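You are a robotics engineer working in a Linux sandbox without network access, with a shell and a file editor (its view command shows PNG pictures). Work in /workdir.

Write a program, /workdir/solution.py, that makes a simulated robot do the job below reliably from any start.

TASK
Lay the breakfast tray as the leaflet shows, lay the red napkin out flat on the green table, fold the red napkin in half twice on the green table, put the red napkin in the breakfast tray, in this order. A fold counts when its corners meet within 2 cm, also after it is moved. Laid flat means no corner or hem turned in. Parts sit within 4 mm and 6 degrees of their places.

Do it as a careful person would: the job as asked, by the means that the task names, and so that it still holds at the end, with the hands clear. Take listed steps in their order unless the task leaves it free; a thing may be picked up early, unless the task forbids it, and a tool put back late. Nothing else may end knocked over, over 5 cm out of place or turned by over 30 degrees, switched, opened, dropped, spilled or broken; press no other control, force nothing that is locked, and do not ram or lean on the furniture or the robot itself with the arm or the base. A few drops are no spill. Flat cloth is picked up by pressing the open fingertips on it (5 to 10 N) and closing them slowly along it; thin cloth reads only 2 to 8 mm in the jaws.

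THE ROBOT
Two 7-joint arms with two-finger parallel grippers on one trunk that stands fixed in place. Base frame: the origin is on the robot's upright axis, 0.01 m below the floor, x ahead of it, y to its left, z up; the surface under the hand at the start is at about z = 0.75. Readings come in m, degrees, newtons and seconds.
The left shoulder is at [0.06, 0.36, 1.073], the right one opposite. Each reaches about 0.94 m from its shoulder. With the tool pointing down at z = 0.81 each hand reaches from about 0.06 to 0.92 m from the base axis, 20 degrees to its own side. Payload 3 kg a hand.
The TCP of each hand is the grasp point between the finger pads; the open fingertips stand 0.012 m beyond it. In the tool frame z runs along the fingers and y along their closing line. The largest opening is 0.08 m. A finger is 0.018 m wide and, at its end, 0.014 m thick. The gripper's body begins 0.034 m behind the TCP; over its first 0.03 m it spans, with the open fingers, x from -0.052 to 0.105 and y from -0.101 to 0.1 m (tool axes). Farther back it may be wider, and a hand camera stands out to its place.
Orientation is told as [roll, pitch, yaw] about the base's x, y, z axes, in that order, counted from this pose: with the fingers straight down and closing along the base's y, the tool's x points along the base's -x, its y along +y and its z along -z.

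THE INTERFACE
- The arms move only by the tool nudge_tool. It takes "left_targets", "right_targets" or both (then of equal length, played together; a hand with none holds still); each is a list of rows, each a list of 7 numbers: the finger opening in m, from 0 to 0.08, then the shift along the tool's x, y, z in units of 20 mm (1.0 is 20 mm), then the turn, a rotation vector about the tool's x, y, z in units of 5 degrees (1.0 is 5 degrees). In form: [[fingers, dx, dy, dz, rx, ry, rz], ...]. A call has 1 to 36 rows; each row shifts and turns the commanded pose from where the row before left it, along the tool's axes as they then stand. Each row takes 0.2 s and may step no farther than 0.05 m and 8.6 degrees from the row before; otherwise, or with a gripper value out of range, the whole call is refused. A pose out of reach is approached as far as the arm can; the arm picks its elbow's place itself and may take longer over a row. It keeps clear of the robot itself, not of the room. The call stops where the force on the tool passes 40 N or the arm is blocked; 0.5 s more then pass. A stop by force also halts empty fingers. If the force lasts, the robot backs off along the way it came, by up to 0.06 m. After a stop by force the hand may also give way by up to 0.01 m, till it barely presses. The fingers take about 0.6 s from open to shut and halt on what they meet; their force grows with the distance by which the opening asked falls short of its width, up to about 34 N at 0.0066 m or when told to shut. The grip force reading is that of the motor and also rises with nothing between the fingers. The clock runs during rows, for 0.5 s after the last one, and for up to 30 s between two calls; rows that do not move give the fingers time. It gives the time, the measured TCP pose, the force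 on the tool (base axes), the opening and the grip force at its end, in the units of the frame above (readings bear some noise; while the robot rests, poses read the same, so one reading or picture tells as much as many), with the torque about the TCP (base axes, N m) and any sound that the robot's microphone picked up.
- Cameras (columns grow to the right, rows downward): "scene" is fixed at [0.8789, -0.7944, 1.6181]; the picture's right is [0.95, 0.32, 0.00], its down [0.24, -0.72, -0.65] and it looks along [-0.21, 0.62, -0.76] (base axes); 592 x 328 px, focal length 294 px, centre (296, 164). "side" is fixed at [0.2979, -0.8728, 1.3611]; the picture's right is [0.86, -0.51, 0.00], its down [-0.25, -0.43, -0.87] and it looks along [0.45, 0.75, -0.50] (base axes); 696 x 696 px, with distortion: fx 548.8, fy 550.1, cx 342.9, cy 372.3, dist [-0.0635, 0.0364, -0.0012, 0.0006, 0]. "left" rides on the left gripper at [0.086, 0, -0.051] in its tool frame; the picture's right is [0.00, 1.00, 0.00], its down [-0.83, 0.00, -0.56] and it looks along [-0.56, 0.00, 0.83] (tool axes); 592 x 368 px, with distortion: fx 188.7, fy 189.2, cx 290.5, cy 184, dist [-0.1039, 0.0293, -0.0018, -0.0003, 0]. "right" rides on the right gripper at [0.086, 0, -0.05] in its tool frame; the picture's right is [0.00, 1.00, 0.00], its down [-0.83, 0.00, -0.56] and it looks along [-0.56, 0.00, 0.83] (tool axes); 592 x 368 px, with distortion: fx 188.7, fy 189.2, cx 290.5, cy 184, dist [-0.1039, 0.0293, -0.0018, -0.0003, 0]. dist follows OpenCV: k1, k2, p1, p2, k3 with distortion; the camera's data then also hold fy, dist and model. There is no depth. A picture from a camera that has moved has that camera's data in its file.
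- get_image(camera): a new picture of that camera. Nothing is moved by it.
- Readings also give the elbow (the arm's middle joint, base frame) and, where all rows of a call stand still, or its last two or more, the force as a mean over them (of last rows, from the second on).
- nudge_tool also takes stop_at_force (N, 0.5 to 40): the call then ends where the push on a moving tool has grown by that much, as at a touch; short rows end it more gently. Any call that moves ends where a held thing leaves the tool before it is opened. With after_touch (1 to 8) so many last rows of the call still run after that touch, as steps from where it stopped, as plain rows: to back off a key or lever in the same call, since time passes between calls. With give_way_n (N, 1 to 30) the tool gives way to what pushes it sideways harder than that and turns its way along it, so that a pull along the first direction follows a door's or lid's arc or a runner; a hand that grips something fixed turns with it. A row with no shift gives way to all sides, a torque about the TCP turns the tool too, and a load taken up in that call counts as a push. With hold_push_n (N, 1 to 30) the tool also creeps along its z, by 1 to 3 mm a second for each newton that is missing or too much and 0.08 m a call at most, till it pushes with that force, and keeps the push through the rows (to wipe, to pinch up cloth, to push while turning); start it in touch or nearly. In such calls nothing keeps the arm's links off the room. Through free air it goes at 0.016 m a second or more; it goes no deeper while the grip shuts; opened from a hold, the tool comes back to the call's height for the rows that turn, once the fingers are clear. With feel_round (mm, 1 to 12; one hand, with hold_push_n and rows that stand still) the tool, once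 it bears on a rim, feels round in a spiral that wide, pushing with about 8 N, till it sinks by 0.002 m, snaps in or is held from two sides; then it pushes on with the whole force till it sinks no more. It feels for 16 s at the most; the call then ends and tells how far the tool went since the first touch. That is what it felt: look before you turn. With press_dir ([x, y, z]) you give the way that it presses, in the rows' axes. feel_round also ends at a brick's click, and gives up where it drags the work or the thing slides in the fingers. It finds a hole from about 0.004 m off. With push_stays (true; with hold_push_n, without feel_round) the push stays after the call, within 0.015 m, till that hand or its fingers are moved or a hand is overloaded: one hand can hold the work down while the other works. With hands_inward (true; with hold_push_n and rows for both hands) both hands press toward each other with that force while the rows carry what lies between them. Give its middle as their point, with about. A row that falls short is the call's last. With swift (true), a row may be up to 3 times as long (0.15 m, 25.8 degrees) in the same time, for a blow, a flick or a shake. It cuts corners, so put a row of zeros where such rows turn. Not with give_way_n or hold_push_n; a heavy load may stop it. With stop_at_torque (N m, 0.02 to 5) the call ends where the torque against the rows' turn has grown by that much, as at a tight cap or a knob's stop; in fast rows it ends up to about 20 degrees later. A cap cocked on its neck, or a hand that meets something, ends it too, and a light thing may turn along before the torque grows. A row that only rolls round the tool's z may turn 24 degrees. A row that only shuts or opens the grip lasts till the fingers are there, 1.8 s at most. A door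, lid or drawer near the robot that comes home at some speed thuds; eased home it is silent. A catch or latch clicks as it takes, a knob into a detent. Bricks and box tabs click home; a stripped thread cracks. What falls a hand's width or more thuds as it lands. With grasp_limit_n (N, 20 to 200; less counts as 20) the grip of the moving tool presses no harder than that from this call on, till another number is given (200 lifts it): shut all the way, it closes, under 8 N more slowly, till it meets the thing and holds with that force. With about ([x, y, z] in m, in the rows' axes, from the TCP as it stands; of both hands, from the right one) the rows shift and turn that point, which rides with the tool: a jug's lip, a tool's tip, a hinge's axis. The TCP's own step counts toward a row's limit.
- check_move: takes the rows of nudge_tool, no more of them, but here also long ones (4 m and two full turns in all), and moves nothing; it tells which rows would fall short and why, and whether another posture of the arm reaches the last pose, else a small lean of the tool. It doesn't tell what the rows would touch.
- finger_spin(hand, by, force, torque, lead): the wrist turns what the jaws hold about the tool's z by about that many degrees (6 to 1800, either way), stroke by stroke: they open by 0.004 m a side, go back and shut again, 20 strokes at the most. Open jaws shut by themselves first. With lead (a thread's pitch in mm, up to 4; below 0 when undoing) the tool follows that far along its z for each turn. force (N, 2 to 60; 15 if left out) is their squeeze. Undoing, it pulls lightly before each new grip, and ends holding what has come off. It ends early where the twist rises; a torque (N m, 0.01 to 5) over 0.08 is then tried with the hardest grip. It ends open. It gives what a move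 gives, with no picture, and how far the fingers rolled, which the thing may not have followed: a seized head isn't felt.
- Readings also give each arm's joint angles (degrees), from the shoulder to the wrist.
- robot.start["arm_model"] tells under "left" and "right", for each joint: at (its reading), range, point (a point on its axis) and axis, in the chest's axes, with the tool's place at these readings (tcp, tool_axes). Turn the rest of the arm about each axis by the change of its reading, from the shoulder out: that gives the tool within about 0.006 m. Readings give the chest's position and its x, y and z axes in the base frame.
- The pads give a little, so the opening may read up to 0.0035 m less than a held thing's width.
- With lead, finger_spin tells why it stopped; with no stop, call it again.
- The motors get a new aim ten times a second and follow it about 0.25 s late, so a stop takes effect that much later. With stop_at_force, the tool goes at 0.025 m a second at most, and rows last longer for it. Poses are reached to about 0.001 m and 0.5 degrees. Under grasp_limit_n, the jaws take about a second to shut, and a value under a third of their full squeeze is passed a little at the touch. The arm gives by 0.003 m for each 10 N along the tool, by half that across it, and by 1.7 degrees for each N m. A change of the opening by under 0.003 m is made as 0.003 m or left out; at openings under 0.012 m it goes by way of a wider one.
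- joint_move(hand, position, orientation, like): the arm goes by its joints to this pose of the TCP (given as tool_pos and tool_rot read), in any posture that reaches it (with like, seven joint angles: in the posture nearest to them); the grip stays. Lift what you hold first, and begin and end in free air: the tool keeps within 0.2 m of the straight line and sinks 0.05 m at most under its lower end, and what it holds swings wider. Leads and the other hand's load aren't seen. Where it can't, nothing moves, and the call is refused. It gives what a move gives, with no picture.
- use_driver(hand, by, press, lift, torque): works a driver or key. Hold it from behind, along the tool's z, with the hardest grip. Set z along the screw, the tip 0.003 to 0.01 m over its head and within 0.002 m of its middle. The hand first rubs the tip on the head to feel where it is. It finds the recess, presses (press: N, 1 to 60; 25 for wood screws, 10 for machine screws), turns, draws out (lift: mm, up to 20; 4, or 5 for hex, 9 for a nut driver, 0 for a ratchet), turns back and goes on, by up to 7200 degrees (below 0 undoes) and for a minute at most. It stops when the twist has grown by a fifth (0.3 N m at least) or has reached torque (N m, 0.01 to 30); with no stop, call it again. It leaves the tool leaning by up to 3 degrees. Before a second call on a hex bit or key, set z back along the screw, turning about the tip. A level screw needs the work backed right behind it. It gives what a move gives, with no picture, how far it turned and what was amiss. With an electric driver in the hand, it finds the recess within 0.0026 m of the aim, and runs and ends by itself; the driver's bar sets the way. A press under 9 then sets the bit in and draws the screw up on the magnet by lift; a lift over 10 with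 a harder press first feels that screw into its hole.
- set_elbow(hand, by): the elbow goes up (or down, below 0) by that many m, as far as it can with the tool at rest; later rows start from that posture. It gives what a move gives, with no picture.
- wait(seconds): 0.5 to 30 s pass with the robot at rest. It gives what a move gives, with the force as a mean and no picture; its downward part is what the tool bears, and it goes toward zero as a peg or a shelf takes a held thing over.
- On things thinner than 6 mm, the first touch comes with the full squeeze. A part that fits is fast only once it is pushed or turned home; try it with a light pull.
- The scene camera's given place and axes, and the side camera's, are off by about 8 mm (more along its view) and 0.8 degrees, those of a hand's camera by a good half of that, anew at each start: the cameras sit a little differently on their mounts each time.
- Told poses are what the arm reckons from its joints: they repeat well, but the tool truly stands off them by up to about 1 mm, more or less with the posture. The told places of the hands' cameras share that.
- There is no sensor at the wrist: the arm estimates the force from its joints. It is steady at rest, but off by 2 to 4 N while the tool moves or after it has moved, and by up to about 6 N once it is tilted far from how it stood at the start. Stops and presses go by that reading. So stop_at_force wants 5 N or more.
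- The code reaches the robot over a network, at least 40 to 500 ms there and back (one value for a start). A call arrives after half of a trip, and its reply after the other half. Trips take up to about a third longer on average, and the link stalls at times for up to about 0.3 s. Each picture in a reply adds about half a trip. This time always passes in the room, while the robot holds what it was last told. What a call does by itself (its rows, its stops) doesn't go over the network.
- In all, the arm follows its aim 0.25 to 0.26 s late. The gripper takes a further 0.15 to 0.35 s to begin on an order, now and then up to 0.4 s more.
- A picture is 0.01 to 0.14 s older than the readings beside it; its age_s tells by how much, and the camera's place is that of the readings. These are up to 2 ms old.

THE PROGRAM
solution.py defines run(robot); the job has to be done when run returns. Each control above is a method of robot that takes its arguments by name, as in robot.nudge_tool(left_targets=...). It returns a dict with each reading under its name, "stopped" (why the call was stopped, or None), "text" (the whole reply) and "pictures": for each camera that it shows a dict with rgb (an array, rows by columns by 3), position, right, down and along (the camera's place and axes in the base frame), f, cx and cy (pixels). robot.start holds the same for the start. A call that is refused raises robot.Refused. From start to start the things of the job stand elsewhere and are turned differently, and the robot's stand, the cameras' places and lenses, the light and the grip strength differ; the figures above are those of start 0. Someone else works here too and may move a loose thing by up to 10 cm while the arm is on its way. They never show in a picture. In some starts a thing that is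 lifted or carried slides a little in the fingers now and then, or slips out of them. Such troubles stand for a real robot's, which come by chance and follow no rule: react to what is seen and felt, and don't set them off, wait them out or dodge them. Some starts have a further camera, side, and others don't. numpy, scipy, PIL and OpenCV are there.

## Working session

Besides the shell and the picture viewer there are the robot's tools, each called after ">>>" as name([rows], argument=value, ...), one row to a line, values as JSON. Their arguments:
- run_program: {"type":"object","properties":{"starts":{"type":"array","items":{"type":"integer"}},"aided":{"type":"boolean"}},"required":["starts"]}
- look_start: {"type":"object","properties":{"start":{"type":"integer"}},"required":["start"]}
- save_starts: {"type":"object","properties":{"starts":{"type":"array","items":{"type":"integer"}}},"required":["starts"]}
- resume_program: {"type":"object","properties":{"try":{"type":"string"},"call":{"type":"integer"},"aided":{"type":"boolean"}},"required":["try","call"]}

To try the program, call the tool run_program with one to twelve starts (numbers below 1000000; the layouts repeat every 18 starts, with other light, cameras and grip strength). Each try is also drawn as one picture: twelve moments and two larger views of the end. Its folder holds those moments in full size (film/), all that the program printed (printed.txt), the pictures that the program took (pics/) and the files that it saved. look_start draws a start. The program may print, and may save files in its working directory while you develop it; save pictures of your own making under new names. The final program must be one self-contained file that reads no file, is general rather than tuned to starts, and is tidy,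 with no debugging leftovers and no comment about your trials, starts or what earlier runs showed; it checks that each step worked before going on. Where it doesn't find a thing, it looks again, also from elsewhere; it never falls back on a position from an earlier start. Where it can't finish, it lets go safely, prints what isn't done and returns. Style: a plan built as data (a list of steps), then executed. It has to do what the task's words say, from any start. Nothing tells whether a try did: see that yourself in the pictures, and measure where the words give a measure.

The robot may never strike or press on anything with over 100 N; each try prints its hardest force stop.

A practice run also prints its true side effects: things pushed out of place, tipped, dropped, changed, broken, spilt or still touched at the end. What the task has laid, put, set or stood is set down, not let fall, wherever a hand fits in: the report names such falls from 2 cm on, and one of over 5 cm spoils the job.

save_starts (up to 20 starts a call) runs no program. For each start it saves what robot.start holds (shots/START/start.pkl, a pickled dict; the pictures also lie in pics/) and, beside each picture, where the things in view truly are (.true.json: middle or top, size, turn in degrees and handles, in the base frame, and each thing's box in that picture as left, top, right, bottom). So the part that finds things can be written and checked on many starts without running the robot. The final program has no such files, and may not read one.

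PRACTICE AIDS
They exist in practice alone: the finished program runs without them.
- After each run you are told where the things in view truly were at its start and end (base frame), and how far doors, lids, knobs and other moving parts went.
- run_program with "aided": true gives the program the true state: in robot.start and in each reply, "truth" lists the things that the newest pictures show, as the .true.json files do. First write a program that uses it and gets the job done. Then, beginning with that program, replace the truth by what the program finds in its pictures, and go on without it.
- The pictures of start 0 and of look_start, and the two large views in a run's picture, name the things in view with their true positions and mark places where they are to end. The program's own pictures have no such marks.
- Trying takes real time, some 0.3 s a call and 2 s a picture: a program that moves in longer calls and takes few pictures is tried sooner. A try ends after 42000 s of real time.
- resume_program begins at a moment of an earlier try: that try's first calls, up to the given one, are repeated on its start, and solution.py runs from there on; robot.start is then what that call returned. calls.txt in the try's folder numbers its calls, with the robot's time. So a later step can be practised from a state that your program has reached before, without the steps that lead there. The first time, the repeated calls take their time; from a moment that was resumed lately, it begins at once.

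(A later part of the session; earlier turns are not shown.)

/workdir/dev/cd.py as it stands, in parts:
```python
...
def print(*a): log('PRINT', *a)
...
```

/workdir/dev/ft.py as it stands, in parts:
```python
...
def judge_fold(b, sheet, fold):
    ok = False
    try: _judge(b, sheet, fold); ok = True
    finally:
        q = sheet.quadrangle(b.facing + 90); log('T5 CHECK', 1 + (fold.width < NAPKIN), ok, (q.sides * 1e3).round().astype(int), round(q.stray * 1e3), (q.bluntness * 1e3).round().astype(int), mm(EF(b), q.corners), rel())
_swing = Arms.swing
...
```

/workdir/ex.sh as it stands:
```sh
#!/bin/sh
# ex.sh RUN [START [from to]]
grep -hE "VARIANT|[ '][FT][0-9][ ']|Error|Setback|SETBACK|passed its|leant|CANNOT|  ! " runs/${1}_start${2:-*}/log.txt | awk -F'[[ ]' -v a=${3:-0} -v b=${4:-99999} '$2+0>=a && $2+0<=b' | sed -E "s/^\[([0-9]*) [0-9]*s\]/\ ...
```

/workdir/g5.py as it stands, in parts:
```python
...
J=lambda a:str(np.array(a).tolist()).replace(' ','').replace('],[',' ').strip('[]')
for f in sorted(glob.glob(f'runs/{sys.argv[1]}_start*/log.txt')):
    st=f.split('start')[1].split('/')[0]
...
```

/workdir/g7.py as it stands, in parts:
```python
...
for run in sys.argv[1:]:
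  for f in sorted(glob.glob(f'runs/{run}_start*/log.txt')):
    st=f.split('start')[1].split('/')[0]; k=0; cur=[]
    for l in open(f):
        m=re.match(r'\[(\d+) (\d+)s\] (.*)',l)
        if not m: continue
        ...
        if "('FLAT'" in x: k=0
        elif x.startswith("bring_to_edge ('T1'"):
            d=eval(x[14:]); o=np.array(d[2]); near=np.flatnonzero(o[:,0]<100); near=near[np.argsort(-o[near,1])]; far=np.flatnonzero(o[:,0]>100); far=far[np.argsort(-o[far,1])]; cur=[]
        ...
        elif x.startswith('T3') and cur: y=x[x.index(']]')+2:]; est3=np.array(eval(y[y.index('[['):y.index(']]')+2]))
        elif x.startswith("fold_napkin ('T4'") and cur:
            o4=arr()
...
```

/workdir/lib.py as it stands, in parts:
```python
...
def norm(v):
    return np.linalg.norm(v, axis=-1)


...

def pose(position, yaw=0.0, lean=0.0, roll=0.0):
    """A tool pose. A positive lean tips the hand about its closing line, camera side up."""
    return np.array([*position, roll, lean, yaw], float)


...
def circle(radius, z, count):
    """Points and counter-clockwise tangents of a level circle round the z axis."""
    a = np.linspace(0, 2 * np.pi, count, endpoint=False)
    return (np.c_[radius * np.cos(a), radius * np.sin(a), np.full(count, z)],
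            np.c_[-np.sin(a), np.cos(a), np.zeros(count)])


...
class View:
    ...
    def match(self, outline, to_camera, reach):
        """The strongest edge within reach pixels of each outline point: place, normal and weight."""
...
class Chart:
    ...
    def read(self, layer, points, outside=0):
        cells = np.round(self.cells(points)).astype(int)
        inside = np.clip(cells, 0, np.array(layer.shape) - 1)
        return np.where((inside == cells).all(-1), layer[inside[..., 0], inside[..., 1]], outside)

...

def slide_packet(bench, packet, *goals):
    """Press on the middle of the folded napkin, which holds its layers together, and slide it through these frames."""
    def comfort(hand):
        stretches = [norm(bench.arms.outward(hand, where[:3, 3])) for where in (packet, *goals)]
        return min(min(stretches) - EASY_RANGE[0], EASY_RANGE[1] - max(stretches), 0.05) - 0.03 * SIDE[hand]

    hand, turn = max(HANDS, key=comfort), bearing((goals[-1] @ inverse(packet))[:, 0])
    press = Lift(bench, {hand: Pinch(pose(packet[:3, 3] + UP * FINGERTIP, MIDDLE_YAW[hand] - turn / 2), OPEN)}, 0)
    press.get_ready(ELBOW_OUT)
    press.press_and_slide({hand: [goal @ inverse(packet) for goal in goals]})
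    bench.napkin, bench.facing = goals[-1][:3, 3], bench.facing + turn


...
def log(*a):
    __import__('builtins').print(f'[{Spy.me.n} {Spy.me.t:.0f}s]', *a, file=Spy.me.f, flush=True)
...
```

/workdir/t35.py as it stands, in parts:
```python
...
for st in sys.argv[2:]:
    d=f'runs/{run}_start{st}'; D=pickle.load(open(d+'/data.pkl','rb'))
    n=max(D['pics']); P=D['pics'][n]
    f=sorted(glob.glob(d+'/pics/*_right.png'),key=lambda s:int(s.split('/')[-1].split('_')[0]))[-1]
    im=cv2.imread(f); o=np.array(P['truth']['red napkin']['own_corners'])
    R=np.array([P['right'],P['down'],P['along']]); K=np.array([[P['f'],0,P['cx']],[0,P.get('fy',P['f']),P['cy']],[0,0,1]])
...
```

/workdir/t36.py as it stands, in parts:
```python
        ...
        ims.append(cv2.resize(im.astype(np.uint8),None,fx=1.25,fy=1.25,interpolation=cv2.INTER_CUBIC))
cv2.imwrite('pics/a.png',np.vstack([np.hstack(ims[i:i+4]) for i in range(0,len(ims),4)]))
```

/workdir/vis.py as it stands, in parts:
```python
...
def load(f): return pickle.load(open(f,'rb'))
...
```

>>> run_program(starts=[126,127,129,131,134,135,137,139,142,143], aided=true)

```text
start 126: the program ran to its end; ended at 2906 s after 1309 calls; force stops 0; side effects: none; picture: runs/153_start126/film.png
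truly, at the start (base frame, m): blue juice glass middle [0.636, 0.372, 0.773], turned 84.0 degrees; white egg cup middle [0.741, 0.224, 0.758], turned 115.0 degrees; small honey jar middle [0.476, 0.151, 0.755], turned 161.0 degrees; salt shaker middle [0.774, 0.345, 0.764], turned -172.0 degrees; white egg middle [0.527, 0.315, 0.752], turned -96.0 degrees; red napkin middle [0.654, 0.116, 0.753], its own corners [[0.615, 0.212, 0.732], [0.565, 0.089, 0.736], [0.684, -0.049, 0.732], [0.733, 0.235, 0.789]], 33% lying open; green table top [0.765, 0.029, 0.732], turned -89.0 degrees; breakfast tray top [0.586, -0.299, 0.738], turned -89.0 degrees; breakfast tray middle [0.62, -0.299, 0.741], turned -89.0 degrees; egg rest middle [0.509, 0.435, 0.739], turned -89.0 degrees
truly, at the end (base frame, m): blue juice glass middle [0.741, -0.217, 0.779], turned 83.0 degrees; white egg cup middle [0.741, -0.276, 0.764], turned 26.0 degrees; small honey jar middle [0.742, -0.333, 0.761], turned -154.0 degrees; salt shaker middle [0.742, -0.385, 0.77], turned -127.0 degrees; white egg middle [0.741, -0.276, 0.802], turned -145.0 degrees; red napkin middle [0.726, 0.073, 0.737], its own corners [[0.659, 0.197, 0.733], [0.66, 0.269, 0.74], [0.641, -0.104, 0.734], [0.654, -0.088, 0.735]], 44% lying open; green table top [0.765, 0.029, 0.732], turned -89.0 degrees; breakfast tray top [0.587, -0.299, 0.738], turned -89.0 degrees; breakfast tray middle [0.621, -0.299, 0.741], turned -89.0 degrees; egg rest middle [0.509, 0.435, 0.739], turned -89.0 degrees; breakfast tray leaflet middle [0.965, -0.214, 0.864], turned -88.0 degrees

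start 127: the program ran to its end; ended at 2917 s after 1432 calls; force stops 0; side effects: none; picture: runs/153_start127/film.png
truly, at the start (base frame, m): blue juice glass middle [0.432, -0.012, 0.783], turned -88.0 degrees; white egg cup middle [0.528, 0.131, 0.768], turned -163.0 degrees; small honey jar middle [0.364, 0.11, 0.765], turned -6.0 degrees; salt shaker middle [0.704, 0.238, 0.774], turned -78.0 degrees; white egg middle [0.684, 0.071, 0.762], turned 84.0 degrees; red napkin middle [0.61, -0.161, 0.762], its own corners [[0.535, -0.102, 0.743], [0.519, -0.187, 0.746], [0.594, -0.206, 0.767], [0.702, -0.129, 0.742]], 27% lying open; green table top [0.661, -0.168, 0.742], turned -78.0 degrees; breakfast tray top [0.546, -0.524, 0.748], turned -78.0 degrees; breakfast tray middle [0.579, -0.517, 0.751], turned -78.0 degrees; breakfast tray leaflet middle [0.883, -0.365, 0.874], turned -80.0 degrees
truly, at the end (base frame, m): blue juice glass middle [0.681, -0.414, 0.789], turned -87.0 degrees; white egg cup middle [0.694, -0.473, 0.774], turned 107.0 degrees; small honey jar middle [0.705, -0.529, 0.771], turned 54.0 degrees; salt shaker middle [0.716, -0.58, 0.78], turned -19.0 degrees; white egg middle [0.694, -0.473, 0.812], turned 161.0 degrees; red napkin middle [0.536, 0.007, 0.745], its own corners [[0.329, 0.098, 0.752], [0.622, 0.242, 0.742], [0.768, -0.067, 0.742], [0.446, -0.238, 0.746]], 88% lying open; green table top [0.661, -0.168, 0.742], turned -78.0 degrees; breakfast tray top [0.546, -0.524, 0.748], turned -78.0 degrees; egg rest middle [0.333, 0.183, 0.749], turned -78.0 degrees; breakfast tray leaflet middle [0.886, -0.366, 0.874], turned -81.0 degrees

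start 129: the program ran to its end; ended at 2959 s after 1359 calls; force stops 0; side effects: none; picture: runs/153_start129/film.png
truly, at the start (base frame, m): blue juice glass middle [0.818, 0.263, 0.772], turned -35.0 degrees; white egg cup middle [0.508, 0.213, 0.757], turned -177.0 degrees; small honey jar middle [0.621, 0.17, 0.754], turned 128.0 degrees; salt shaker middle [0.403, 0.179, 0.763], turned 156.0 degrees; white egg middle [0.691, 0.229, 0.751], turned -167.0 degrees; red napkin middle [0.651, -0.107, 0.753], its own corners [[0.626, 0.01, 0.752], [0.563, -0.116, 0.735], [0.629, -0.155, 0.756], [0.743, -0.098, 0.732]], 26% lying open; green table top [0.7, -0.059, 0.731], turned -87.0 degrees; breakfast tray top [0.532, -0.392, 0.737], turned -87.0 degrees; egg rest middle [0.431, 0.339, 0.738], turned -87.0 degrees; breakfast tray leaflet middle [0.891, -0.301, 0.864], turned -89.0 degrees; breakfast tray middle [0.566, -0.391, 0.74], turned -87.0 degrees
truly, at the end (base frame, m): blue juice glass middle [0.683, -0.305, 0.778], turned -47.0 degrees; white egg cup middle [0.687, -0.365, 0.763], turned 78.0 degrees; small honey jar middle [0.688, -0.422, 0.76], turned 174.0 degrees; salt shaker middle [0.69, -0.475, 0.769], turned 164.0 degrees; white egg middle [0.687, -0.365, 0.802], turned 153.0 degrees; red napkin middle [0.666, 0.038, 0.737], its own corners [[0.756, 0.219, 0.732], [0.521, 0.006, 0.732], [0.759, -0.196, 0.739], [0.714, 0.162, 0.737]], 56% lying open; green table top [0.7, -0.059, 0.731], turned -87.0 degrees; breakfast tray top [0.532, -0.393, 0.737], turned -87.0 degrees; egg rest middle [0.431, 0.339, 0.738], turned -87.0 degrees; breakfast tray middle [0.566, -0.391, 0.74], turned -87.0 degrees

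start 131: the program ran to its end; ended at 2903 s after 1423 calls; force stops 0; side effects: none; picture: runs/153_start131/film.png
truly, at the start (base frame, m): blue juice glass middle [0.608, 0.106, 0.777], turned 62.0 degrees; white egg cup middle [0.808, 0.168, 0.762], turned 113.0 degrees; small honey jar middle [0.694, 0.241, 0.759], turned -146.0 degrees; salt shaker middle [0.564, 0.214, 0.768], turned -49.0 degrees; white egg middle [0.412, 0.123, 0.756], turned 116.0 degrees; red napkin middle [0.566, -0.08, 0.756], its own corners [[0.534, 0.01, 0.739], [0.477, -0.071, 0.738], [0.527, -0.112, 0.761], [0.64, -0.084, 0.736]], 25% lying open; green table top [0.666, -0.147, 0.736], turned -101.0 degrees; breakfast tray top [0.422, -0.43, 0.742], turned -101.0 degrees; egg rest middle [0.5, 0.304, 0.743], turned -101.0 degrees; breakfast tray middle [0.455, -0.437, 0.745], turned -101.0 degrees; breakfast tray leaflet middle [0.816, -0.408, 0.868], turned -103.0 degrees
truly, at the end (base frame, m): blue juice glass middle [0.588, -0.383, 0.783], turned 63.0 degrees; white egg cup middle [0.577, -0.441, 0.768], turned -23.0 degrees; small honey jar middle [0.566, -0.496, 0.765], turned -166.0 degrees; salt shaker middle [0.555, -0.548, 0.774], turned -19.0 degrees; white egg middle [0.577, -0.441, 0.806], turned 136.0 degrees; red napkin middle [0.607, -0.011, 0.737], its own corners [[0.666, -0.202, 0.739], [0.707, 0.145, 0.754], [0.729, 0.147, 0.736], [0.656, -0.215, 0.74]], 51% lying open; green table top [0.666, -0.147, 0.736], turned -101.0 degrees; breakfast tray top [0.422, -0.43, 0.742], turned -101.0 degrees; egg rest middle [0.5, 0.304, 0.743], turned -101.0 degrees; breakfast tray leaflet middle [0.816, -0.408, 0.868], turned -103.0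 degrees; breakfast tray middle [0.455, -0.437, 0.745], turned -101.0 degrees

start 134: the program ran to its end; ended at 2914 s after 1264 calls; force stops 0; side effects: none; picture: runs/153_start134/film.png
truly, at the start (base frame, m): blue juice glass middle [0.684, 0.289, 0.787], turned -95.0 degrees; white egg cup middle [0.555, 0.289, 0.772], turned -84.0 degrees; small honey jar middle [0.484, 0.188, 0.769], turned -155.0 degrees; salt shaker middle [0.777, 0.237, 0.778], turned 175.0 degrees; white egg middle [0.412, 0.022, 0.765], turned 4.0 degrees; red napkin middle [0.546, -0.047, 0.767], its own corners [[0.501, 0.039, 0.746], [0.456, -0.044, 0.752], [0.526, -0.077, 0.788], [0.648, -0.014, 0.746]], 27% lying open; green table top [0.648, -0.122, 0.746], turned -95.0 degrees; breakfast tray top [0.435, -0.429, 0.752], turned -95.0 degrees; breakfast tray middle [0.469, -0.432, 0.755], turned -95.0 degrees; egg rest middle [0.435, 0.309, 0.753], turned -95.0 degrees
truly, at the end (base frame, m): blue juice glass middle [0.596, -0.363, 0.793], turned -94.0 degrees; white egg cup middle [0.592, -0.422, 0.778], turned 173.0 degrees; small honey jar middle [0.586, -0.479, 0.775], turned -110.0 degrees; salt shaker middle [0.582, -0.531, 0.784], turned -141.0 degrees; white egg middle [0.592, -0.422, 0.816], turned -156.0 degrees; red napkin middle [0.569, -0.005, 0.747], its own corners [[0.437, 0.222, 0.755], [0.774, 0.111, 0.746], [0.698, -0.233, 0.752], [0.371, -0.125, 0.746]], 98% lying open; green table top [0.648, -0.122, 0.746], turned -95.0 degrees; breakfast tray top [0.435, -0.429, 0.752], turned -95.0 degrees; breakfast tray leaflet middle [0.852, -0.369, 0.878], turned -97.0 degrees; egg rest middle [0.435, 0.309, 0.753], turned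 -95.0 degrees; breakfast tray middle [0.469, -0.432, 0.755], turned -95.0 degrees

start 135: the program ran to its end; ended at 2931 s after 1379 calls; force stops 0; side effects: none; picture: runs/153_start135/film.png
truly, at the start (base frame, m): blue juice glass middle [0.584, 0.149, 0.79], turned -14.0 degrees; white egg cup middle [0.763, 0.372, 0.775], turned -86.0 degrees; small honey jar middle [0.684, 0.113, 0.772], turned 65.0 degrees; salt shaker middle [0.529, 0.282, 0.781], turned 170.0 degrees; white egg middle [0.365, 0.164, 0.769], turned 11.0 degrees; red napkin middle [0.54, -0.046, 0.768], its own corners [[0.482, 0.032, 0.749], [0.451, -0.057, 0.751], [0.503, -0.097, 0.758], [0.655, -0.046, 0.749]], 28% lying open; green table top [0.649, -0.058, 0.749], turned -86.0 degrees; breakfast tray top [0.489, -0.396, 0.755], turned -86.0 degrees; breakfast tray middle [0.523, -0.394, 0.758], turned -86.0 degrees; egg rest middle [0.369, 0.332, 0.756], turned -86.0 degrees
truly, at the end (base frame, m): blue juice glass middle [0.638, -0.307, 0.796], turned -13.0 degrees; white egg cup middle [0.642, -0.364, 0.781], turned 169.0 degrees; small honey jar middle [0.646, -0.421, 0.778], turned 110.0 degrees; salt shaker middle [0.65, -0.475, 0.787], turned -146.0 degrees; white egg middle [0.642, -0.364, 0.819], turned 154.0 degrees; red napkin middle [0.492, -0.003, 0.774], its own corners [[0.523, -0.087, 0.776], [0.516, -0.028, 0.749], [0.516, -0.028, 0.749], [0.504, 0.077, 0.771]], 12% lying open; green table top [0.649, -0.058, 0.749], turned -86.0 degrees; breakfast tray top [0.489, -0.397, 0.755], turned -86.0 degrees; egg rest middle [0.369, 0.332, 0.756], turned -86.0 degrees; breakfast tray middle [0.523, -0.394, 0.758], turned -86.0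 degrees

start 137: the program ran to its end; ended at 2913 s after 1395 calls; force stops 1, the hardest at 40 N; side effects: none; picture: runs/153_start137/film.png
truly, at the start (base frame, m): blue juice glass middle [0.801, 0.07, 0.782], turned 138.0 degrees; white egg cup middle [0.811, 0.28, 0.767], turned 107.0 degrees; small honey jar middle [0.427, 0.091, 0.764], turned 57.0 degrees; salt shaker middle [0.62, 0.222, 0.773], turned 9.0 degrees; white egg middle [0.705, 0.186, 0.761], turned -123.0 degrees; red napkin middle [0.663, -0.043, 0.762], its own corners [[0.587, 0.032, 0.753], [0.569, -0.072, 0.745], [0.631, -0.11, 0.763], [0.745, 0.022, 0.742]], 26% lying open; green table top [0.728, -0.083, 0.741], turned -84.0 degrees; breakfast tray top [0.581, -0.427, 0.747], turned -84.0 degrees; breakfast tray middle [0.615, -0.423, 0.75], turned -84.0 degrees; egg rest middle [0.433, 0.296, 0.748], turned -84.0 degrees; breakfast tray leaflet middle [0.956, -0.308, 0.874], turned -89.0 degrees
truly, at the end (base frame, m): blue juice glass middle [0.726, -0.33, 0.788], turned 138.0 degrees; white egg cup middle [0.733, -0.388, 0.773], turned -12.0 degrees; small honey jar middle [0.74, -0.445, 0.77], turned 102.0 degrees; salt shaker middle [0.747, -0.497, 0.779], turned 55.0 degrees; white egg middle [0.733, -0.388, 0.812], turned 157.0 degrees; red napkin middle [0.575, -0.011, 0.745], its own corners [[0.789, -0.132, 0.766], [0.679, 0.121, 0.747], [0.383, 0.073, 0.742], [0.441, -0.227, 0.744]], 87% lying open; green table top [0.728, -0.083, 0.741], turned -84.0 degrees; breakfast tray top [0.581, -0.427, 0.747], turned -84.0 degrees; egg rest middle [0.433, 0.296, 0.748], turned -84.0 degrees; breakfast tray middle [0.615, -0.423, 0.75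], turned -84.0 degrees; breakfast tray leaflet middle [0.956, -0.308, 0.874], turned -89.0 degrees

start 139: the program ran to its end; ended at 2954 s after 1371 calls; force stops 1, the hardest at 40 N; side effects: none; picture: runs/153_start139/film.png
truly, at the start (base frame, m): blue juice glass middle [0.501, 0.172, 0.784], turned -94.0 degrees; white egg cup middle [0.742, 0.306, 0.769], turned 131.0 degrees; small honey jar middle [0.677, 0.501, 0.766], turned 96.0 degrees; salt shaker middle [0.489, 0.397, 0.775], turned 104.0 degrees; white egg middle [0.442, 0.244, 0.762], turned 108.0 degrees; red napkin middle [0.569, 0.08, 0.765], its own corners [[0.497, 0.145, 0.743], [0.503, 0.043, 0.747], [0.58, -0.041, 0.743], [0.648, 0.176, 0.743]], 29% lying open; green table top [0.722, 0.068, 0.743], turned -85.0 degrees; breakfast tray top [0.564, -0.271, 0.749], turned -85.0 degrees; egg rest middle [0.439, 0.456, 0.75], turned -85.0 degrees; breakfast tray middle [0.598, -0.268, 0.752], turned -85.0 degrees; breakfast tray leaflet middle [0.963, -0.117, 0.875], turned -85.0 degrees
truly, at the end (base frame, m): blue juice glass middle [0.712, -0.179, 0.79], turned -124.0 degrees; white egg cup middle [0.717, -0.239, 0.775], turned 26.0 degrees; small honey jar middle [0.721, -0.295, 0.772], turned 111.0 degrees; salt shaker middle [0.725, -0.347, 0.781], turned 124.0 degrees; white egg middle [0.717, -0.239, 0.813], turned -145.0 degrees; red napkin middle [0.703, 0.139, 0.745], its own corners [[0.59, 0.352, 0.743], [0.513, 0.005, 0.753], [0.747, -0.074, 0.745], [0.763, 0.272, 0.744]], 70% lying open; green table top [0.722, 0.068, 0.743], turned -85.0 degrees; breakfast tray top [0.564, -0.271, 0.749], turned -85.0 degrees; breakfast tray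 middle [0.598, -0.268, 0.752], turned -85.0 degrees; egg rest middle [0.439, 0.456, 0.75], turned -85.0 degrees

start 142: the program ran to its end; ended at 2963 s after 1362 calls; force stops 0; side effects: none; picture: runs/153_start142/film.png
truly, at the start (base frame, m): blue juice glass middle [0.547, -0.073, 0.782], turned -153.0 degrees; white egg cup middle [0.672, 0.115, 0.767], turned 38.0 degrees; small honey jar middle [0.32, 0.161, 0.764], turned -108.0 degrees; salt shaker middle [0.397, -0.092, 0.773], turned 39.0 degrees; white egg middle [0.46, 0.041, 0.76], turned 99.0 degrees; red napkin middle [0.55, -0.278, 0.761], its own corners [[0.537, -0.172, 0.741], [0.448, -0.267, 0.749], [0.504, -0.334, 0.77], [0.629, -0.262, 0.741]], 26% lying open; green table top [0.607, -0.263, 0.741], turned -95.0 degrees; breakfast tray top [0.396, -0.571, 0.747], turned -95.0 degrees; breakfast tray middle [0.43, -0.574, 0.75], turned -95.0 degrees; egg rest middle [0.393, 0.167, 0.748], turned -95.0 degrees; breakfast tray leaflet middle [0.79, -0.514, 0.873], turned -89.0 degrees
truly, at the end (base frame, m): blue juice glass middle [0.558, -0.505, 0.788], turned -153.0 degrees; white egg cup middle [0.553, -0.564, 0.773], turned -66.0 degrees; small honey jar middle [0.547, -0.62, 0.77], turned -63.0 degrees; salt shaker middle [0.544, -0.673, 0.779], turned 84.0 degrees; white egg middle [0.553, -0.564, 0.811], turned 145.0 degrees; red napkin middle [0.394, -0.573, 0.75], its own corners [[0.314, -0.469, 0.756], [0.313, -0.469, 0.751], [0.312, -0.487, 0.748], [0.316, -0.487, 0.747]], 25% lying open; green table top [0.607, -0.263, 0.741], turned -95.0 degrees; breakfast tray top [0.396, -0.571, 0.747], turned -95.0 degrees; breakfast tray middle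 [0.43, -0.574, 0.75], turned -95.0 degrees; egg rest middle [0.393, 0.167, 0.748], turned -95.0 degrees; breakfast tray leaflet middle [0.791, -0.517, 0.873], turned -89.0 degrees

start 143: the program ran to its end; ended at 2922 s after 1469 calls; force stops 0; side effects: none; picture: runs/153_start143/film.png
truly, at the start (base frame, m): blue juice glass middle [0.72, 0.231, 0.788], turned -173.0 degrees; white egg cup middle [0.795, 0.382, 0.773], turned -89.0 degrees; small honey jar middle [0.659, 0.448, 0.77], turned 91.0 degrees; salt shaker middle [0.518, 0.418, 0.779], turned 147.0 degrees; white egg middle [0.399, 0.325, 0.766], turned 119.0 degrees; red napkin middle [0.627, 0.045, 0.767], its own corners [[0.566, 0.141, 0.747], [0.538, 0.019, 0.754], [0.616, -0.046, 0.795], [0.687, 0.07, 0.747]], 29% lying open; green table top [0.757, 0.068, 0.747], turned -81.0 degrees; breakfast tray top [0.623, -0.28, 0.753], turned -81.0 degrees; egg rest middle [0.449, 0.437, 0.754], turned -81.0 degrees; breakfast tray middle [0.657, -0.275, 0.756], turned -81.0 degrees
truly, at the end (base frame, m): blue juice glass middle [0.765, -0.179, 0.794], turned 178.0 degrees; white egg cup middle [0.774, -0.237, 0.779], turned -179.0 degrees; small honey jar middle [0.78, -0.291, 0.776], turned 150.0 degrees; salt shaker middle [0.789, -0.343, 0.785], turned -153.0 degrees; white egg middle [0.774, -0.237, 0.817], turned 158.0 degrees; red napkin middle [0.718, 0.131, 0.752], its own corners [[0.591, 0.341, 0.747], [0.758, 0.259, 0.751], [0.8, -0.076, 0.748], [0.566, -0.003, 0.747]], 67% lying open; green table top [0.757, 0.068, 0.747], turned -81.0 degrees; breakfast tray top [0.623, -0.28, 0.753], turned -81.0 degrees; breakfast tray leaflet middle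 [0.981, -0.11, 0.879], turned -84.0 degrees; breakfast tray middle [0.656, -0.275, 0.756], turned -81.0 degrees; egg rest middle [0.449, 0.437, 0.754], turned -81.0 degrees
```

```bash
cd /workdir; cat > g8.py <<'E'
"""g8.py RUN: per cycle: fold error before/after smoothing, probe, verdicts, final"""
import re,glob,sys,numpy as np
for f in sorted(glob.glob(f'runs/{sys.argv[1]}_start*/log.txt')):
    st=f.split('start')[1].split('/')[0]; S=[]; k=0
    def flush():
        if S: print(st,' '.join(S))
        S.clear()
    for l in open(f):
        m=re.match(r'\[(\d+) (\d+)s\] (.*)',l)
        if not m: continue
        n,t,x=m.groups(); arr=lambda:np.array(eval(x[x.index('[['):x.index(']]')+2]))
        def err(o):
            d=np.linalg.norm(o[:,None]-o,axis=-1)
            if d.max()<150: return '%d/z%d'%(d.max(),o[:,2].max())
            i=np.argsort(-o[:,1]); return '%d/z%d,%d/z%d'%(d[i[0],i[1]],o[i[:2],2].max(),d[i[2],i[3]],o[i[2:],2].max())
        if "('FLAT'" in x: flush(); o=arr(); S.append(f'{n}@{t}'+('+' if np.cross(o[1]-o[0],o[2]-o[1])[2]>0 else '-')); k=0
        elif x.startswith("bring_to_edge ('T1'"): k+=1
        elif x.startswith("fold_napkin ('T4'"): S.append(f'| x{k} '+err(arr())); k=0
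        elif "('T8'" in x: d=eval(x[x.index('('):]); S.append('> '+err(np.array(d[2]))+' p'+str(d[1]).replace(' ',''))
        elif 'T5 CHECK' in x: S.append('ok' if 'True' in x else 'NO')
        elif x.startswith("slide_packet"): d=eval(x[x.index('('):]); S.append('s%d'%max(d[2]))
        elif x.startswith('T9'): S.append('END')
        elif 'PRINT' in x and 'flat' not in x and 'again' not in x[-6:]: S.append('<'+x.split(': ')[-1][-22:]+'>')
    flush()
E
python g8.py 153; grep -hE "passed its|leant|Error" runs/153_*/log.txt | cut -c1-200 | head
```

```text
126 506@1091+ | x1 9/z1,8/z6 > 9/z1,8/z4 p[0.6,0.3] ok | x1 14/z12 > 12/z9 p[0.7] ok s12 s12 NO END
126 739@1612+ | x1 9/z2,8/z7 > 9/z1,4/z2 p[0.4,0.6] ok | x1 9/z6 > 8/z5 p[0.8] ok s8 s22 NO END
126 1114@2475+ | x1 10/z7,11/z11 > 7/z6,7/z5 p[0.7,0.4] ok | x1 12/z4 > 11/z2 p[0.9] NO s11 s9 NO END
127 290@513- | x1 7/z7,5/z3 > 7/z7,5/z3 p[0.6,0.5] ok | x1 37/z13 > 24/z11 p[0.0] NO <the fold is askew>
127 614@1195+ | x2 4/z14,8/z2 > 2/z10,8/z1 p[0.6,0.2] ok | x2 20/z5 > 19/z6 p[0.4] ok s19 s18 NO END
127 1112@2258+ | x2 8/z16,13/z13 > 6/z13,11/z9 p[0.7,0.4] ok | x1 12/z11 > 13/z12 p[0.7] ok s14 s13 ok END
129 <s not sit in its place>
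129 466@983+ | x1 3/z14,7/z11 > 2/z8,8/z8 p[0.4,0.8] ok | x1 16/z5 > 16/z3 p[0.7] NO s16 s13 ok END
129 1100@2410+ | x1 23/z21,17/z17 > 2/z4,15/z16 p[0.3,0.2] ok | x1 8/z8 > 8/z8 p[0.3] ok s9 s13 ok END
131 <s now the measured one> <no longer where it was>
131 517@1001- | x1 14/z14,10/z10 > 15/z15,7/z7 p[0.1,0.4] ok | x1 7/z8 > 8/z8 p[0.5] ok s8 s16 ok END
131 1376@2815- | x1 33/z16,16/z9 > 28/z19,17/z5 p[0.6,0.2]
134 349@706- | x1 1/z2,15/z11 > 1/z2,15/z10 p[0.4,0.4] ok | x1 13/z5 > 11/z5 p[0.5] ok s13 s9 ok END
135 1006@2148+ | x1 17/z16,9/z11 > 16/z15,7/z4 p[0.3,0.3] ok | x1 14/z12 > 13/z11 p[0.8] ok s14 s13 ok END
137 1107@2312- | x1 14/z2,7/z7 > 17/z2,8/z6 p[0.6,0.4] ok | x1 22/z10 > 22/z9 p[0.6] ok s22 s30 ok END
139 <no longer where it was>
139 627@1294+ | x1 8/z12,9/z2 > 8/z12,6/z2 p[0.4,0.7] ok | x1 7/z2 > 7/z2 p[0.7] ok s7 s11 ok END
142 <no longer where it was>
142 356@747+ | x1 10/z2,23/z20 > 10/z2,9/z12 p[0.3,0.4] ok | x1 9/z3 > 9/z3 p[0.7] ok s9 s7 ok END
142 636@1354+ | x2 4/z1,2/z5 > 4/z1,3/z4 p[0.1,0.4] ok | x1 12/z6 > 12/z6 p[0.3] ok s13 s13 ok END
142 1075@2328- | x1 30/z23,27/z10 > 12/z10,27/z9 p[0.4,0.0] NO <the fold is askew>
142 1205@2626+ | x1 6/z1,10/z8 > 6/z1,9/z6 p[0.4,0.5] ok | x1 37/z41 > 26/z9 p[-0.4] ok s26 s20 ok END
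143 593@1115+ | x1 1/z1,6/z1 > 2/z1,6/z1 p[0.4,0.0] ok | x2 15/z7 > 15/z4 p[0.6] ok s15 s16 ok END
143 1018@1991- | x1 26/z20,6/z8 > 44/z15,7/z4 p[0.6,0.7] ok | x1 45/z11 > 49/z9 p[0.7] NO <the fold is askew>
[274 499s]   ! nudge_tool ['stopped in row 6 (left hand): the force on the tool passed its limit at 40 N (the readings are from after the stop); the commanded pose is now the measured one']
[325 629s]   ! nudge_tool ['stopped in row 11 (right hand): the force on the tool passed its limit at 40 N (the readings are from after the stop); the commanded pose is now the measured one']
[325 629s] SETBACK in lay stopped in row 11 (right hand): the force on the tool passed its limit at 40 N (the readings are from after the stop); the commanded pose is now the measured one
[325 629s] PRINT lay the napkin out flat: stopped in row 11 (right hand): the force on the tool passed its limit at 40 N (the readings are from after the stop); the commanded pose is now the measured 
```

```bash
cd /workdir; for s in 126 127 129 131 134 135 137 139 142 143; do ./ex.sh 153 $s | grep "T5 CHECK 2" | sed "s/^/$s /; s/T5 CHECK 2//; s/\[\[.*\]\]//"; done; echo; ./ex.sh 153 137 1107 1260 | grep -v T0; echo; ./ex.sh 153 126 840 900| grep -v T0
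```

```text
126 616  True [176 186 192 184] 4 [3 5 7 8]  [12 11 5 4 11 10]
126 649  False [189 179 169 191] 4 [5 2 5 7]  [12 10 4 6 9 10]
126 849  True [185 188 187 185] 2 [2 4 3 7]  [5 9 6 4 5 8]
126 882  False [191 175 183 199] 6 [ 3  2  3 13]  [17 19 5 3 19 22]
126 1224  False [183 184 195 186] 2 [ 3  2  7 11]  [5 12 5 9 4 7]
126 1257  False [184 181 182 195] 3 [3 1 3 9]  [7 8 9 2 7 7]
127 422  False [203 185 185 185] 2 [10  7  6  8]  [18 16 15 4 25 25]
127 813  True [194 181 187 187] 1 [ 3  6  7 10]  [10 19 14 9 7 10]
127 847  False [193 185 173 189] 2 [3 1 2 1]  [8 13 18 6 15 10]
127 1281  True [188 186 191 185] 1 [2 5 7 7]  [9 10 13 5 8 3]
127 1315  True [188 185 188 185] 2 [1 1 1 4]  [10 10 13 5 6 3]
129 581  False [188 182 194 188] 3 [ 2  3  6 13]  [7 16 7 14 10 10]
129 614  True [186 191 192 187] 2 [2 1 1 1]  [6 13 1 12 6 12]
129 1212  True [188 185 190 191] 1 [7 2 8 6]  [6 7 7 4 5 9]
129 1245  True [187 185 179 188] 2 [4 2 4 2]  [5 6 11 3 10 13]
131 631  True [183 184 187 185] 1 [6 3 5 4]  [3 8 8 6 5 7]
131 667  True [187 181 181 187] 3 [5 2 3 4]  [6 16 6 10 5 14]
134 465  True [190 182 190 188] 2 [ 8  5  5 10]  [6 9 12 7 6 9]
134 501  True [189 177 181 186] 4 [5 1 1 2]  [9 8 9 6 4 8]
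135 1135  True [193 184 186 187] 2 [ 5  7  6 10]  [13 12 11 4 9 6]
135 1168  True [190 179 188 187] 4 [5 1 2 5]  [13 13 11 3 6 4]
137 1219  True [188 183 190 186] 3 [10  6  6  6]  [23 15 10 16 19 9]
137 1252  True [189 182 184 193] 4 [9 2 1 7]  [30 19 12 14 30 20]
139 738  True [190 186 189 189] 1 [7 2 5 8]  [7 6 7 1 3 3]
139 771  True [185 182 185 191] 2 [5 1 1 5]  [10 10 11 2 8 11]
142 481  True [186 186 190 189] 2 [5 4 7 7]  [2 6 8 7 9 5]
142 517  True [186 185 182 192] 4 [7 1 3 3]  [2 7 7 6 6 2]
142 814  True [186 184 189 191] 2 [5 2 9 5]  [10 9 12 7 10 4]
142 850  True [186 183 183 191] 5 [2 1 1 2]  [10 10 13 7 8 2]
142 1321  True [190 185 192 192] 9 [ 6  3  4 12]  [7 23 27 20 25 7]
142 1357  True [193 183 177 192] 3 [4 1 1 6]  [5 20 20 18 19 4]
143 744  True [189 186 186 188] 3 [ 1  6  6 11]  [6 15 14 10 12 10]
143 777  True [185 182 188 191] 3 [1 2 1 4]  [5 16 13 11 9 11]
143 1130  False [182 183 192 191] 8 [ 5  2  7 15]  [13 11 50 6 40 39]

1122 T1 [[[-20 162] [-23 -172]] [[344 177] [340 -184]]] [[-21 -189 0] [-20 166 3] [339 173 1] [337 -188 1]] [355 510 358 359 503 361] [0.367 -0.01 0.741])
1122 T1 lean [11 9] (0.021 0.0 0.0029))
1130 T2 4 r40 [[-19 -188 19] [-2 164 21] [339 173 1] [337 -188 1]] [79.9 80.0] 
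1133 T2 7 r25 [[0 -187 37] [6 158 27] [339 173 1] [337 -188 1]] [2.0 1.8] ([[-2 1 5] [17 0 13]] [[-37 46 69 155 -105 64 38] [-51 50 69 156 -118 59 21]])
1137 T3 [[320 -189 28] [332 153 16] [356 176 1] [338 -188 1]] [2.0 1.8] [[348 174] [339 -191]] [[-3 0 4] [18 0 13]] [[-29 69 60 94 -74 70 -27] [-24 72 60 87 -75 69 -41]]
1139 T4 [[336 -192 7] [356 162 2] [356 176 1] [338 -188 1]] [355 369 7 14 351 365])
1151 T8 [0.6 0.4] [[335 -193 6] [350 160 2] [356 176 1] [339 -188 1]] [353 370 8 17 348 365] [[-0.0 0.0 -1.0] [0.0 1.0 2.0]])
1154 T5 CHECK 1 True [186 376 183 364] 6 [11  4  2  2] [[366 174] [181 196] [157 -179] [339 -189]] [353 370 8 17 348 365]
1187 T1 [[[-24 69] [-19 -65]] [[351 106] [357 -73]]] [[349 105 6] [-1 86 2] [-12 90 -10] [344 109 1]] [350 362 8 17 346 357] [0.367 -0.01 0.741])
1187 T1 lean [0 0] (0.021 0.0 0.0029))
1195 T2 4 r39 [[349 105 6] [-2 85 7] [-16 88 15] [344 109 1]] [80.0 79.9] 
1198 T2 7 r25 [[349 105 6] [9 82 21] [2 88 33] [344 109 1]] [2.2 2.2] ([[12 1 -2] [-147 1 -2]] [[-28 52 67 147 -110 61 41] [-36 55 67 149 -118 57 26]])
1202 T3 [[354 102 8] [328 102 10] [327 109 24] [347 109 1]] [2.2 2.2] [[351 106] [357 -74]] [[12 0 -2] [-154 -9 -3]] [[-28 74 63 92 -74 63 -27] [-12 80 63 74 -71 68 -41]]
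1204 T4 [[355 103 3] [333 98 5] [343 108 10] [347 109 1]] [23 15 10 15 18 10])
1216 T8 [0.6] [[355 103 3] [333 97 5] [343 108 9] [347 109 1]] [23 15 10 16 19 9] [[-0.0 0.0 -1.0] [1.0 0.0 3.0]])
1219 T5 CHECK 2 True [188 183 190 186] 3 [10  6  6  6] [[353 112] [165 102] [170 -81] [360 -74]] [23 15 10 16 19 9]
1230 T6 [[-128 8 3] [-109 -4 5] [-124 -4 9] [-128 -1 1]] [22 14 9 16 19 9])
1242 T7 [[-128 22 33] [-104 10 23] [-113 11 34] [-132 10 19]] [28 18 19 14 27 24])
1250 T6 [[-128 4 11] [-100 -6 12] [-112 -6 18] [-129 -7 7]] [30 19 12 14 30 20])
1252 T5 CHECK 2 True [189 182 184 193] 4 [9 2 1 7] [[70 -344] [79 -532] [260 -530] [263 -346]] [30 19 12 14 30 20]
1255 T9 CYCLE [30 19 12 14 30 20] [[-128 93 11] [-114 66 12] [-124 75 18] [-136 86 7]]

846 T8 [0.8] [[343 104 3] [347 106 1] [351 105 0] [346 109 5]] [5 9 6 4 5 8] [[1.0 0.0 -2.0] [-0.0 1.0 -1.0]])
849 T5 CHECK 2 True [185 188 187 185] 2 [2 4 3 7] [[346 106] [162 90] [185 -97] [371 -77]] [5 9 6 4 5 8]
860 T6 [[-126 1 3] [-131 4 1] [-132 7 0] [-132 1 5]] [6 8 6 3 5 8])
872 T7 [[-115 14 27] [-128 12 32] [-130 13 32] [-112 9 27]] [14 16 6 2 17 19])
880 T6 [[-117 1 12] [-132 -2 7] [-134 0 6] [-114 -3 13]] [17 19 5 3 19 22])
882 T5 CHECK 2 False [191 175 183 199] 6 [ 3  2  3 13] [[79 -214] [83 -405] [258 -399] [278 -217]] [17 19 5 3 19 22]
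885 T9 CYCLE [17 19 5 3 19 22] [[-110 83 12] [-122 92 7] [-122 95 6] [-111 78 13]]
```

```bash
cd /workdir && cat > g9.py <<'E'
"""g9.py RUNS: corners of layers 2-4 against layer 1 in the frame of fold 2, on the table and in the tray, with the checks"""
import re,glob,sys,numpy as np
A=[];B=[];F=[]
for run in sys.argv[1:]:
  for f in sorted(glob.glob(f'runs/{run}_start*/log.txt')):
    st=f.split('start')[1].split('/')[0]; chk=[]
    for l in open(f):
        m=re.match(r'\[(\d+) (\d+)s\] (.*)',l)
        if not m: continue
        n,t,x=m.groups(); arr=lambda:np.array(eval(x[x.index('[['):x.index(']]')+2]))
        if x.startswith("bring_to_edge ('T1'"):
            o=np.array(eval(x[14:])[2]); near=np.flatnonzero(o[:,0]<100)
            if len(near)!=2: continue
            if abs(o[near[0],1]-o[near[1],1])>100: n1=set(near); k=1
            else: n2=set(near); k=2; L=[(set(range(4))-n1-n2).pop(),(n1-n2).pop(),(n1&n2).pop(),(n2-n1).pop()]
        elif x.startswith("fold_napkin ('T4'") or "('T8'" in x: o4=arr()
        elif 'T5 CHECK' in x:
            chk.append(x[11:x.index('[[')])
            if 'CHECK 1' in x:
                i=np.argsort(-o4[:,1]); F.append([(o4[a]-o4[b])*(1 if a in n1 else -1) for a,b in (i[:2],i[2:])])
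        elif x.startswith('T9') or "'T9" in x:
            o=arr()*[-1,1,1]; o=o[:,[1,0,2]] if 0 else o
            o=np.c_[arr()[:,1],-arr()[:,0],arr()[:,2]]
            a=o4[L[1:]]-o4[L[0]]; b=o[L[1:]]-o[L[0]]; A.append(a); B.append(b)
            print(st,n,str(a.tolist()).replace(' ',''),str(b.tolist()).replace(' ',''),int(np.linalg.norm(o[:,None]-o,axis=-1).max()),chk[-1])
A,B=np.array(A),np.array(B)
for n,M in (('F1',np.array(F)),('table',A),('tray',B),('change',B-A)): print(n,np.median(M,0).tolist(),M.mean(0).round(1).tolist(),M.std(0).round(1).tolist())
E
python g9.py 153; python g9.py 146 | tail -4
```

```text
126 652 [[-4,0,1],[4,-6,8],[3,-1,9]] [[-6,0,1],[1,-7,7],[-3,-6,7]] 11 False [189 179 169 191] 4 [5 2 5 7] 
126 885 [[-4,1,1],[-8,-1,3],[-5,4,5]] [[-3,0,1],[-12,-12,6],[-17,-11,7]] 21 False [191 175 183 199] 6 [ 3  2  3 13] 
126 1260 [[2,-7,1],[3,2,2],[-2,4,2]] [[1,-7,2],[1,-6,4],[-6,-5,4]] 8 False [184 181 182 195] 3 [3 1 3 9] 
127 850 [[7,7,1],[15,11,6],[1,9,4]] [[5,4,1],[8,5,8],[-9,1,4]] 17 False [193 185 173 189] 2 [3 1 2 1] 
127 1318 [[1,1,2],[7,2,3],[5,2,12]] [[-1,0,3],[4,1,4],[1,0,13]] 13 True [188 185 188 185] 2 [1 1 1 4] 
129 617 [[2,-10,1],[9,2,1],[3,6,1]] [[1,-13,-1],[6,-2,1],[0,1,0]] 14 True [186 191 192 187] 2 [2 1 1 1] 
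129 1248 [[-3,0,2],[1,1,7],[-6,2,6]] [[-3,0,1],[-1,-4,5],[-12,-2,4]] 12 True [187 185 179 188] 2 [4 2 4 2] 
131 670 [[7,-5,1],[5,-2,2],[3,-1,7]] [[4,-4,1],[-3,-4,2],[-11,-4,8]] 16 True [187 181 181 187] 3 [5 2 3 4] 
134 504 [[-3,8,3],[8,4,3],[2,5,4]] [[-3,6,3],[5,4,4],[-4,2,4]] 9 True [189 177 181 186] 4 [5 1 1 2] 
135 1171 [[6,-2,1],[9,0,1],[1,5,10]] [[2,-2,0],[6,-1,1],[-2,2,11]] 13 True [190 179 188 187] 4 [5 1 2 5] 
137 1255 [[8,-6,2],[-14,-12,4],[-4,-1,8]] [[7,-8,4],[-20,-22,5],[-11,-12,11]] 30 True [189 182 184 193] 4 [9 2 1 7] 
139 774 [[-1,0,1],[6,-2,0],[1,3,1]] [[-2,-1,1],[1,-10,1],[-8,-5,4]] 10 True [185 182 185 191] 2 [5 1 1 5] 
142 520 [[3,4,1],[-1,9,1],[0,8,2]] [[1,1,1],[-4,5,1],[-5,4,2]] 6 True [186 185 182 192] 4 [7 1 3 3] 
142 853 [[-1,4,1],[2,9,6],[-8,8,4]] [[-2,1,1],[-1,4,7],[-11,4,5]] 12 True [186 183 183 191] 5 [2 1 1 2] 
142 1360 [[4,6,1],[24,7,3],[25,4,9]] [[0,4,1],[18,5,4],[18,4,9]] 20 True [193 183 177 192] 3 [4 1 1 6] 
143 780 [[3,-4,1],[7,9,4],[-3,10,3]] [[1,-5,1],[4,7,5],[-7,8,4]] 15 True [185 182 188 191] 3 [1 2 1 4] 
F1 [[-1.0, -3.0, 2.0], [1.0, 1.0, 3.0]] [[-2.9, -4.1, 4.3], [1.9, 1.7, 4.1]] [[9.1, 5.5, 5.0], [6.3, 5.6, 4.3]]
table [[2.0, 0.0, 1.0], [5.5, 2.0, 3.0], [1.0, 4.0, 4.5]] [[1.7, -0.2, 1.3], [4.8, 2.1, 3.4], [1.0, 4.2, 5.4]] [[3.9, 5.1, 0.6], [8.3, 5.9, 2.3], [7.2, 3.4, 3.3]]
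tray [[0.5, 0.0, 1.0], [1.0, -1.5, 4.0], [-6.5, 0.5, 4.5]] [[0.1, -1.5, 1.3], [0.8, -2.3, 4.1], [-5.4, -1.2, 6.1]] [[3.3, 4.8, 1.2], [8.2, 7.6, 2.2], [7.6, 5.4, 3.5]]
change [[-1.5, -1.0, 0.0], [-3.0, -4.0, 1.0], [-6.0, -4.0, 1.0]] [[-1.6, -1.3, 0.0], [-4.0, -4.4, 0.7], [-6.4, -5.4, 0.6]] [[1.3, 1.3, 0.9], [1.8, 3.3, 1.2], [3.2, 3.8, 1.5]]
F1 [[-3.0, -3.5, 4.5], [-5.0, 0.5, 2.0]] [[-3.0, -3.5, 6.9], [-6.2, 1.6, 3.9]] [[7.7, 7.1, 6.8], [7.2, 7.4, 6.2]]
table [[-1.0, -6.0, 1.0], [0.0, -3.0, 3.0], [-7.0, -2.0, 5.0]] [[-1.2, -7.2, 1.0], [2.7, -5.4, 3.3], [-5.4, -2.2, 7.3]] [[5.2, 7.8, 1.5], [9.3, 7.2, 1.9], [11.2, 4.9, 3.8]]
tray [[-1.0, -5.0, 1.0], [-2.0, -8.0, 5.0], [-13.0, -7.0, 9.0]] [[-2.1, -8.2, 1.0], [-1.2, -8.2, 4.7], [-10.1, -7.1, 8.2]] [[5.1, 7.8, 1.8], [8.3, 5.5, 3.6], [10.1, 3.8, 3.6]]
change [[-1.0, -1.0, 0.0], [-3.0, -2.0, 0.0], [-5.0, -5.0, 0.0]] [[-0.9, -1.0, 0.0], [-3.9, -2.8, 1.3], [-4.7, -4.9, 0.9]] [[1.7, 1.5, 1.5], [2.6, 2.5, 2.7], [3.9, 2.2, 2.0]]
```

```bash
cd /workdir && cat > t37.py <<'E'
"""t37.py RUN: close-ups of the open corner in the tray"""
import sys,pickle,glob,re,json,numpy as np,cv2
ims=[]; out=[]
for d in sorted(glob.glob(f'runs/{sys.argv[1]}_start*')):
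    D=pickle.load(open(d+'/data.pkl','rb')); files={}
    for f in glob.glob(d+'/pics/*_right.json'): files[tuple(np.round(json.load(open(f))['position'],4))]=f[:-4]+'png'
    for n in re.findall(r'\[(\d+) \d+s\] CLOSE',open(d+'/log.txt').read()):
        P=D['pics'][int(n)]; f=d+f'/pics/{int(n):03d}_right.png'
        im=cv2.imread(f)
        if im is None: im=cv2.imread(files[min(files,key=lambda k:np.linalg.norm(np.array(k)-P['position']))])
        o=np.array(P['truth']['red napkin']['own_corners'])
        R=np.array([P['right'],P['down'],P['along']]); K=np.array([[P['f'],0,P['cx']],[0,P.get('fy',P['f']),P['cy']],[0,0,1]])
        uv=cv2.projectPoints((o-P['position'])@R.T,np.zeros(3),np.zeros(3),K,np.array(P['dist'],float))[0][:,0]
        c=uv.mean(0).astype(int)+[15,-15]; s=3; r=62
        im=cv2.copyMakeBorder(im,0,100,0,0,0).astype(np.float32)
        crop=im[c[1]-r:c[1]+r,c[0]-r:c[0]+r]; red=crop[...,2]; m=red>1.9*crop[...,1]; crop[m]=np.clip((red[m]/np.median(red[m])-1)*450+150,0,255)[:,None]
        crop=cv2.resize(crop,None,fx=s,fy=s,interpolation=cv2.INTER_CUBIC).clip(0,255).astype(np.uint8)
        for p,z in zip(uv,o[:,2].argsort().argsort()): cv2.circle(crop,tuple(((p-c+r+.5)*s).astype(int)),3,[(255,0,0),(0,200,0),(0,255,255),(0,0,255)][z],-1)
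        cv2.putText(crop,d.split('start')[1]+' %d'%(1e3*np.linalg.norm(o[:,None]-o,axis=-1).max()),(5,20),0,.7,(255,255,255),2); ims.append(crop)
while len(ims)%4: ims.append(ims[0]*0)
cv2.imwrite('pics/a.png',np.vstack([np.hstack(ims[i:i+4]) for i in range(0,len(ims),4)]))
E
python t37.py 153 2>&1 | grep -v WARN
```

```text
(no output)
```

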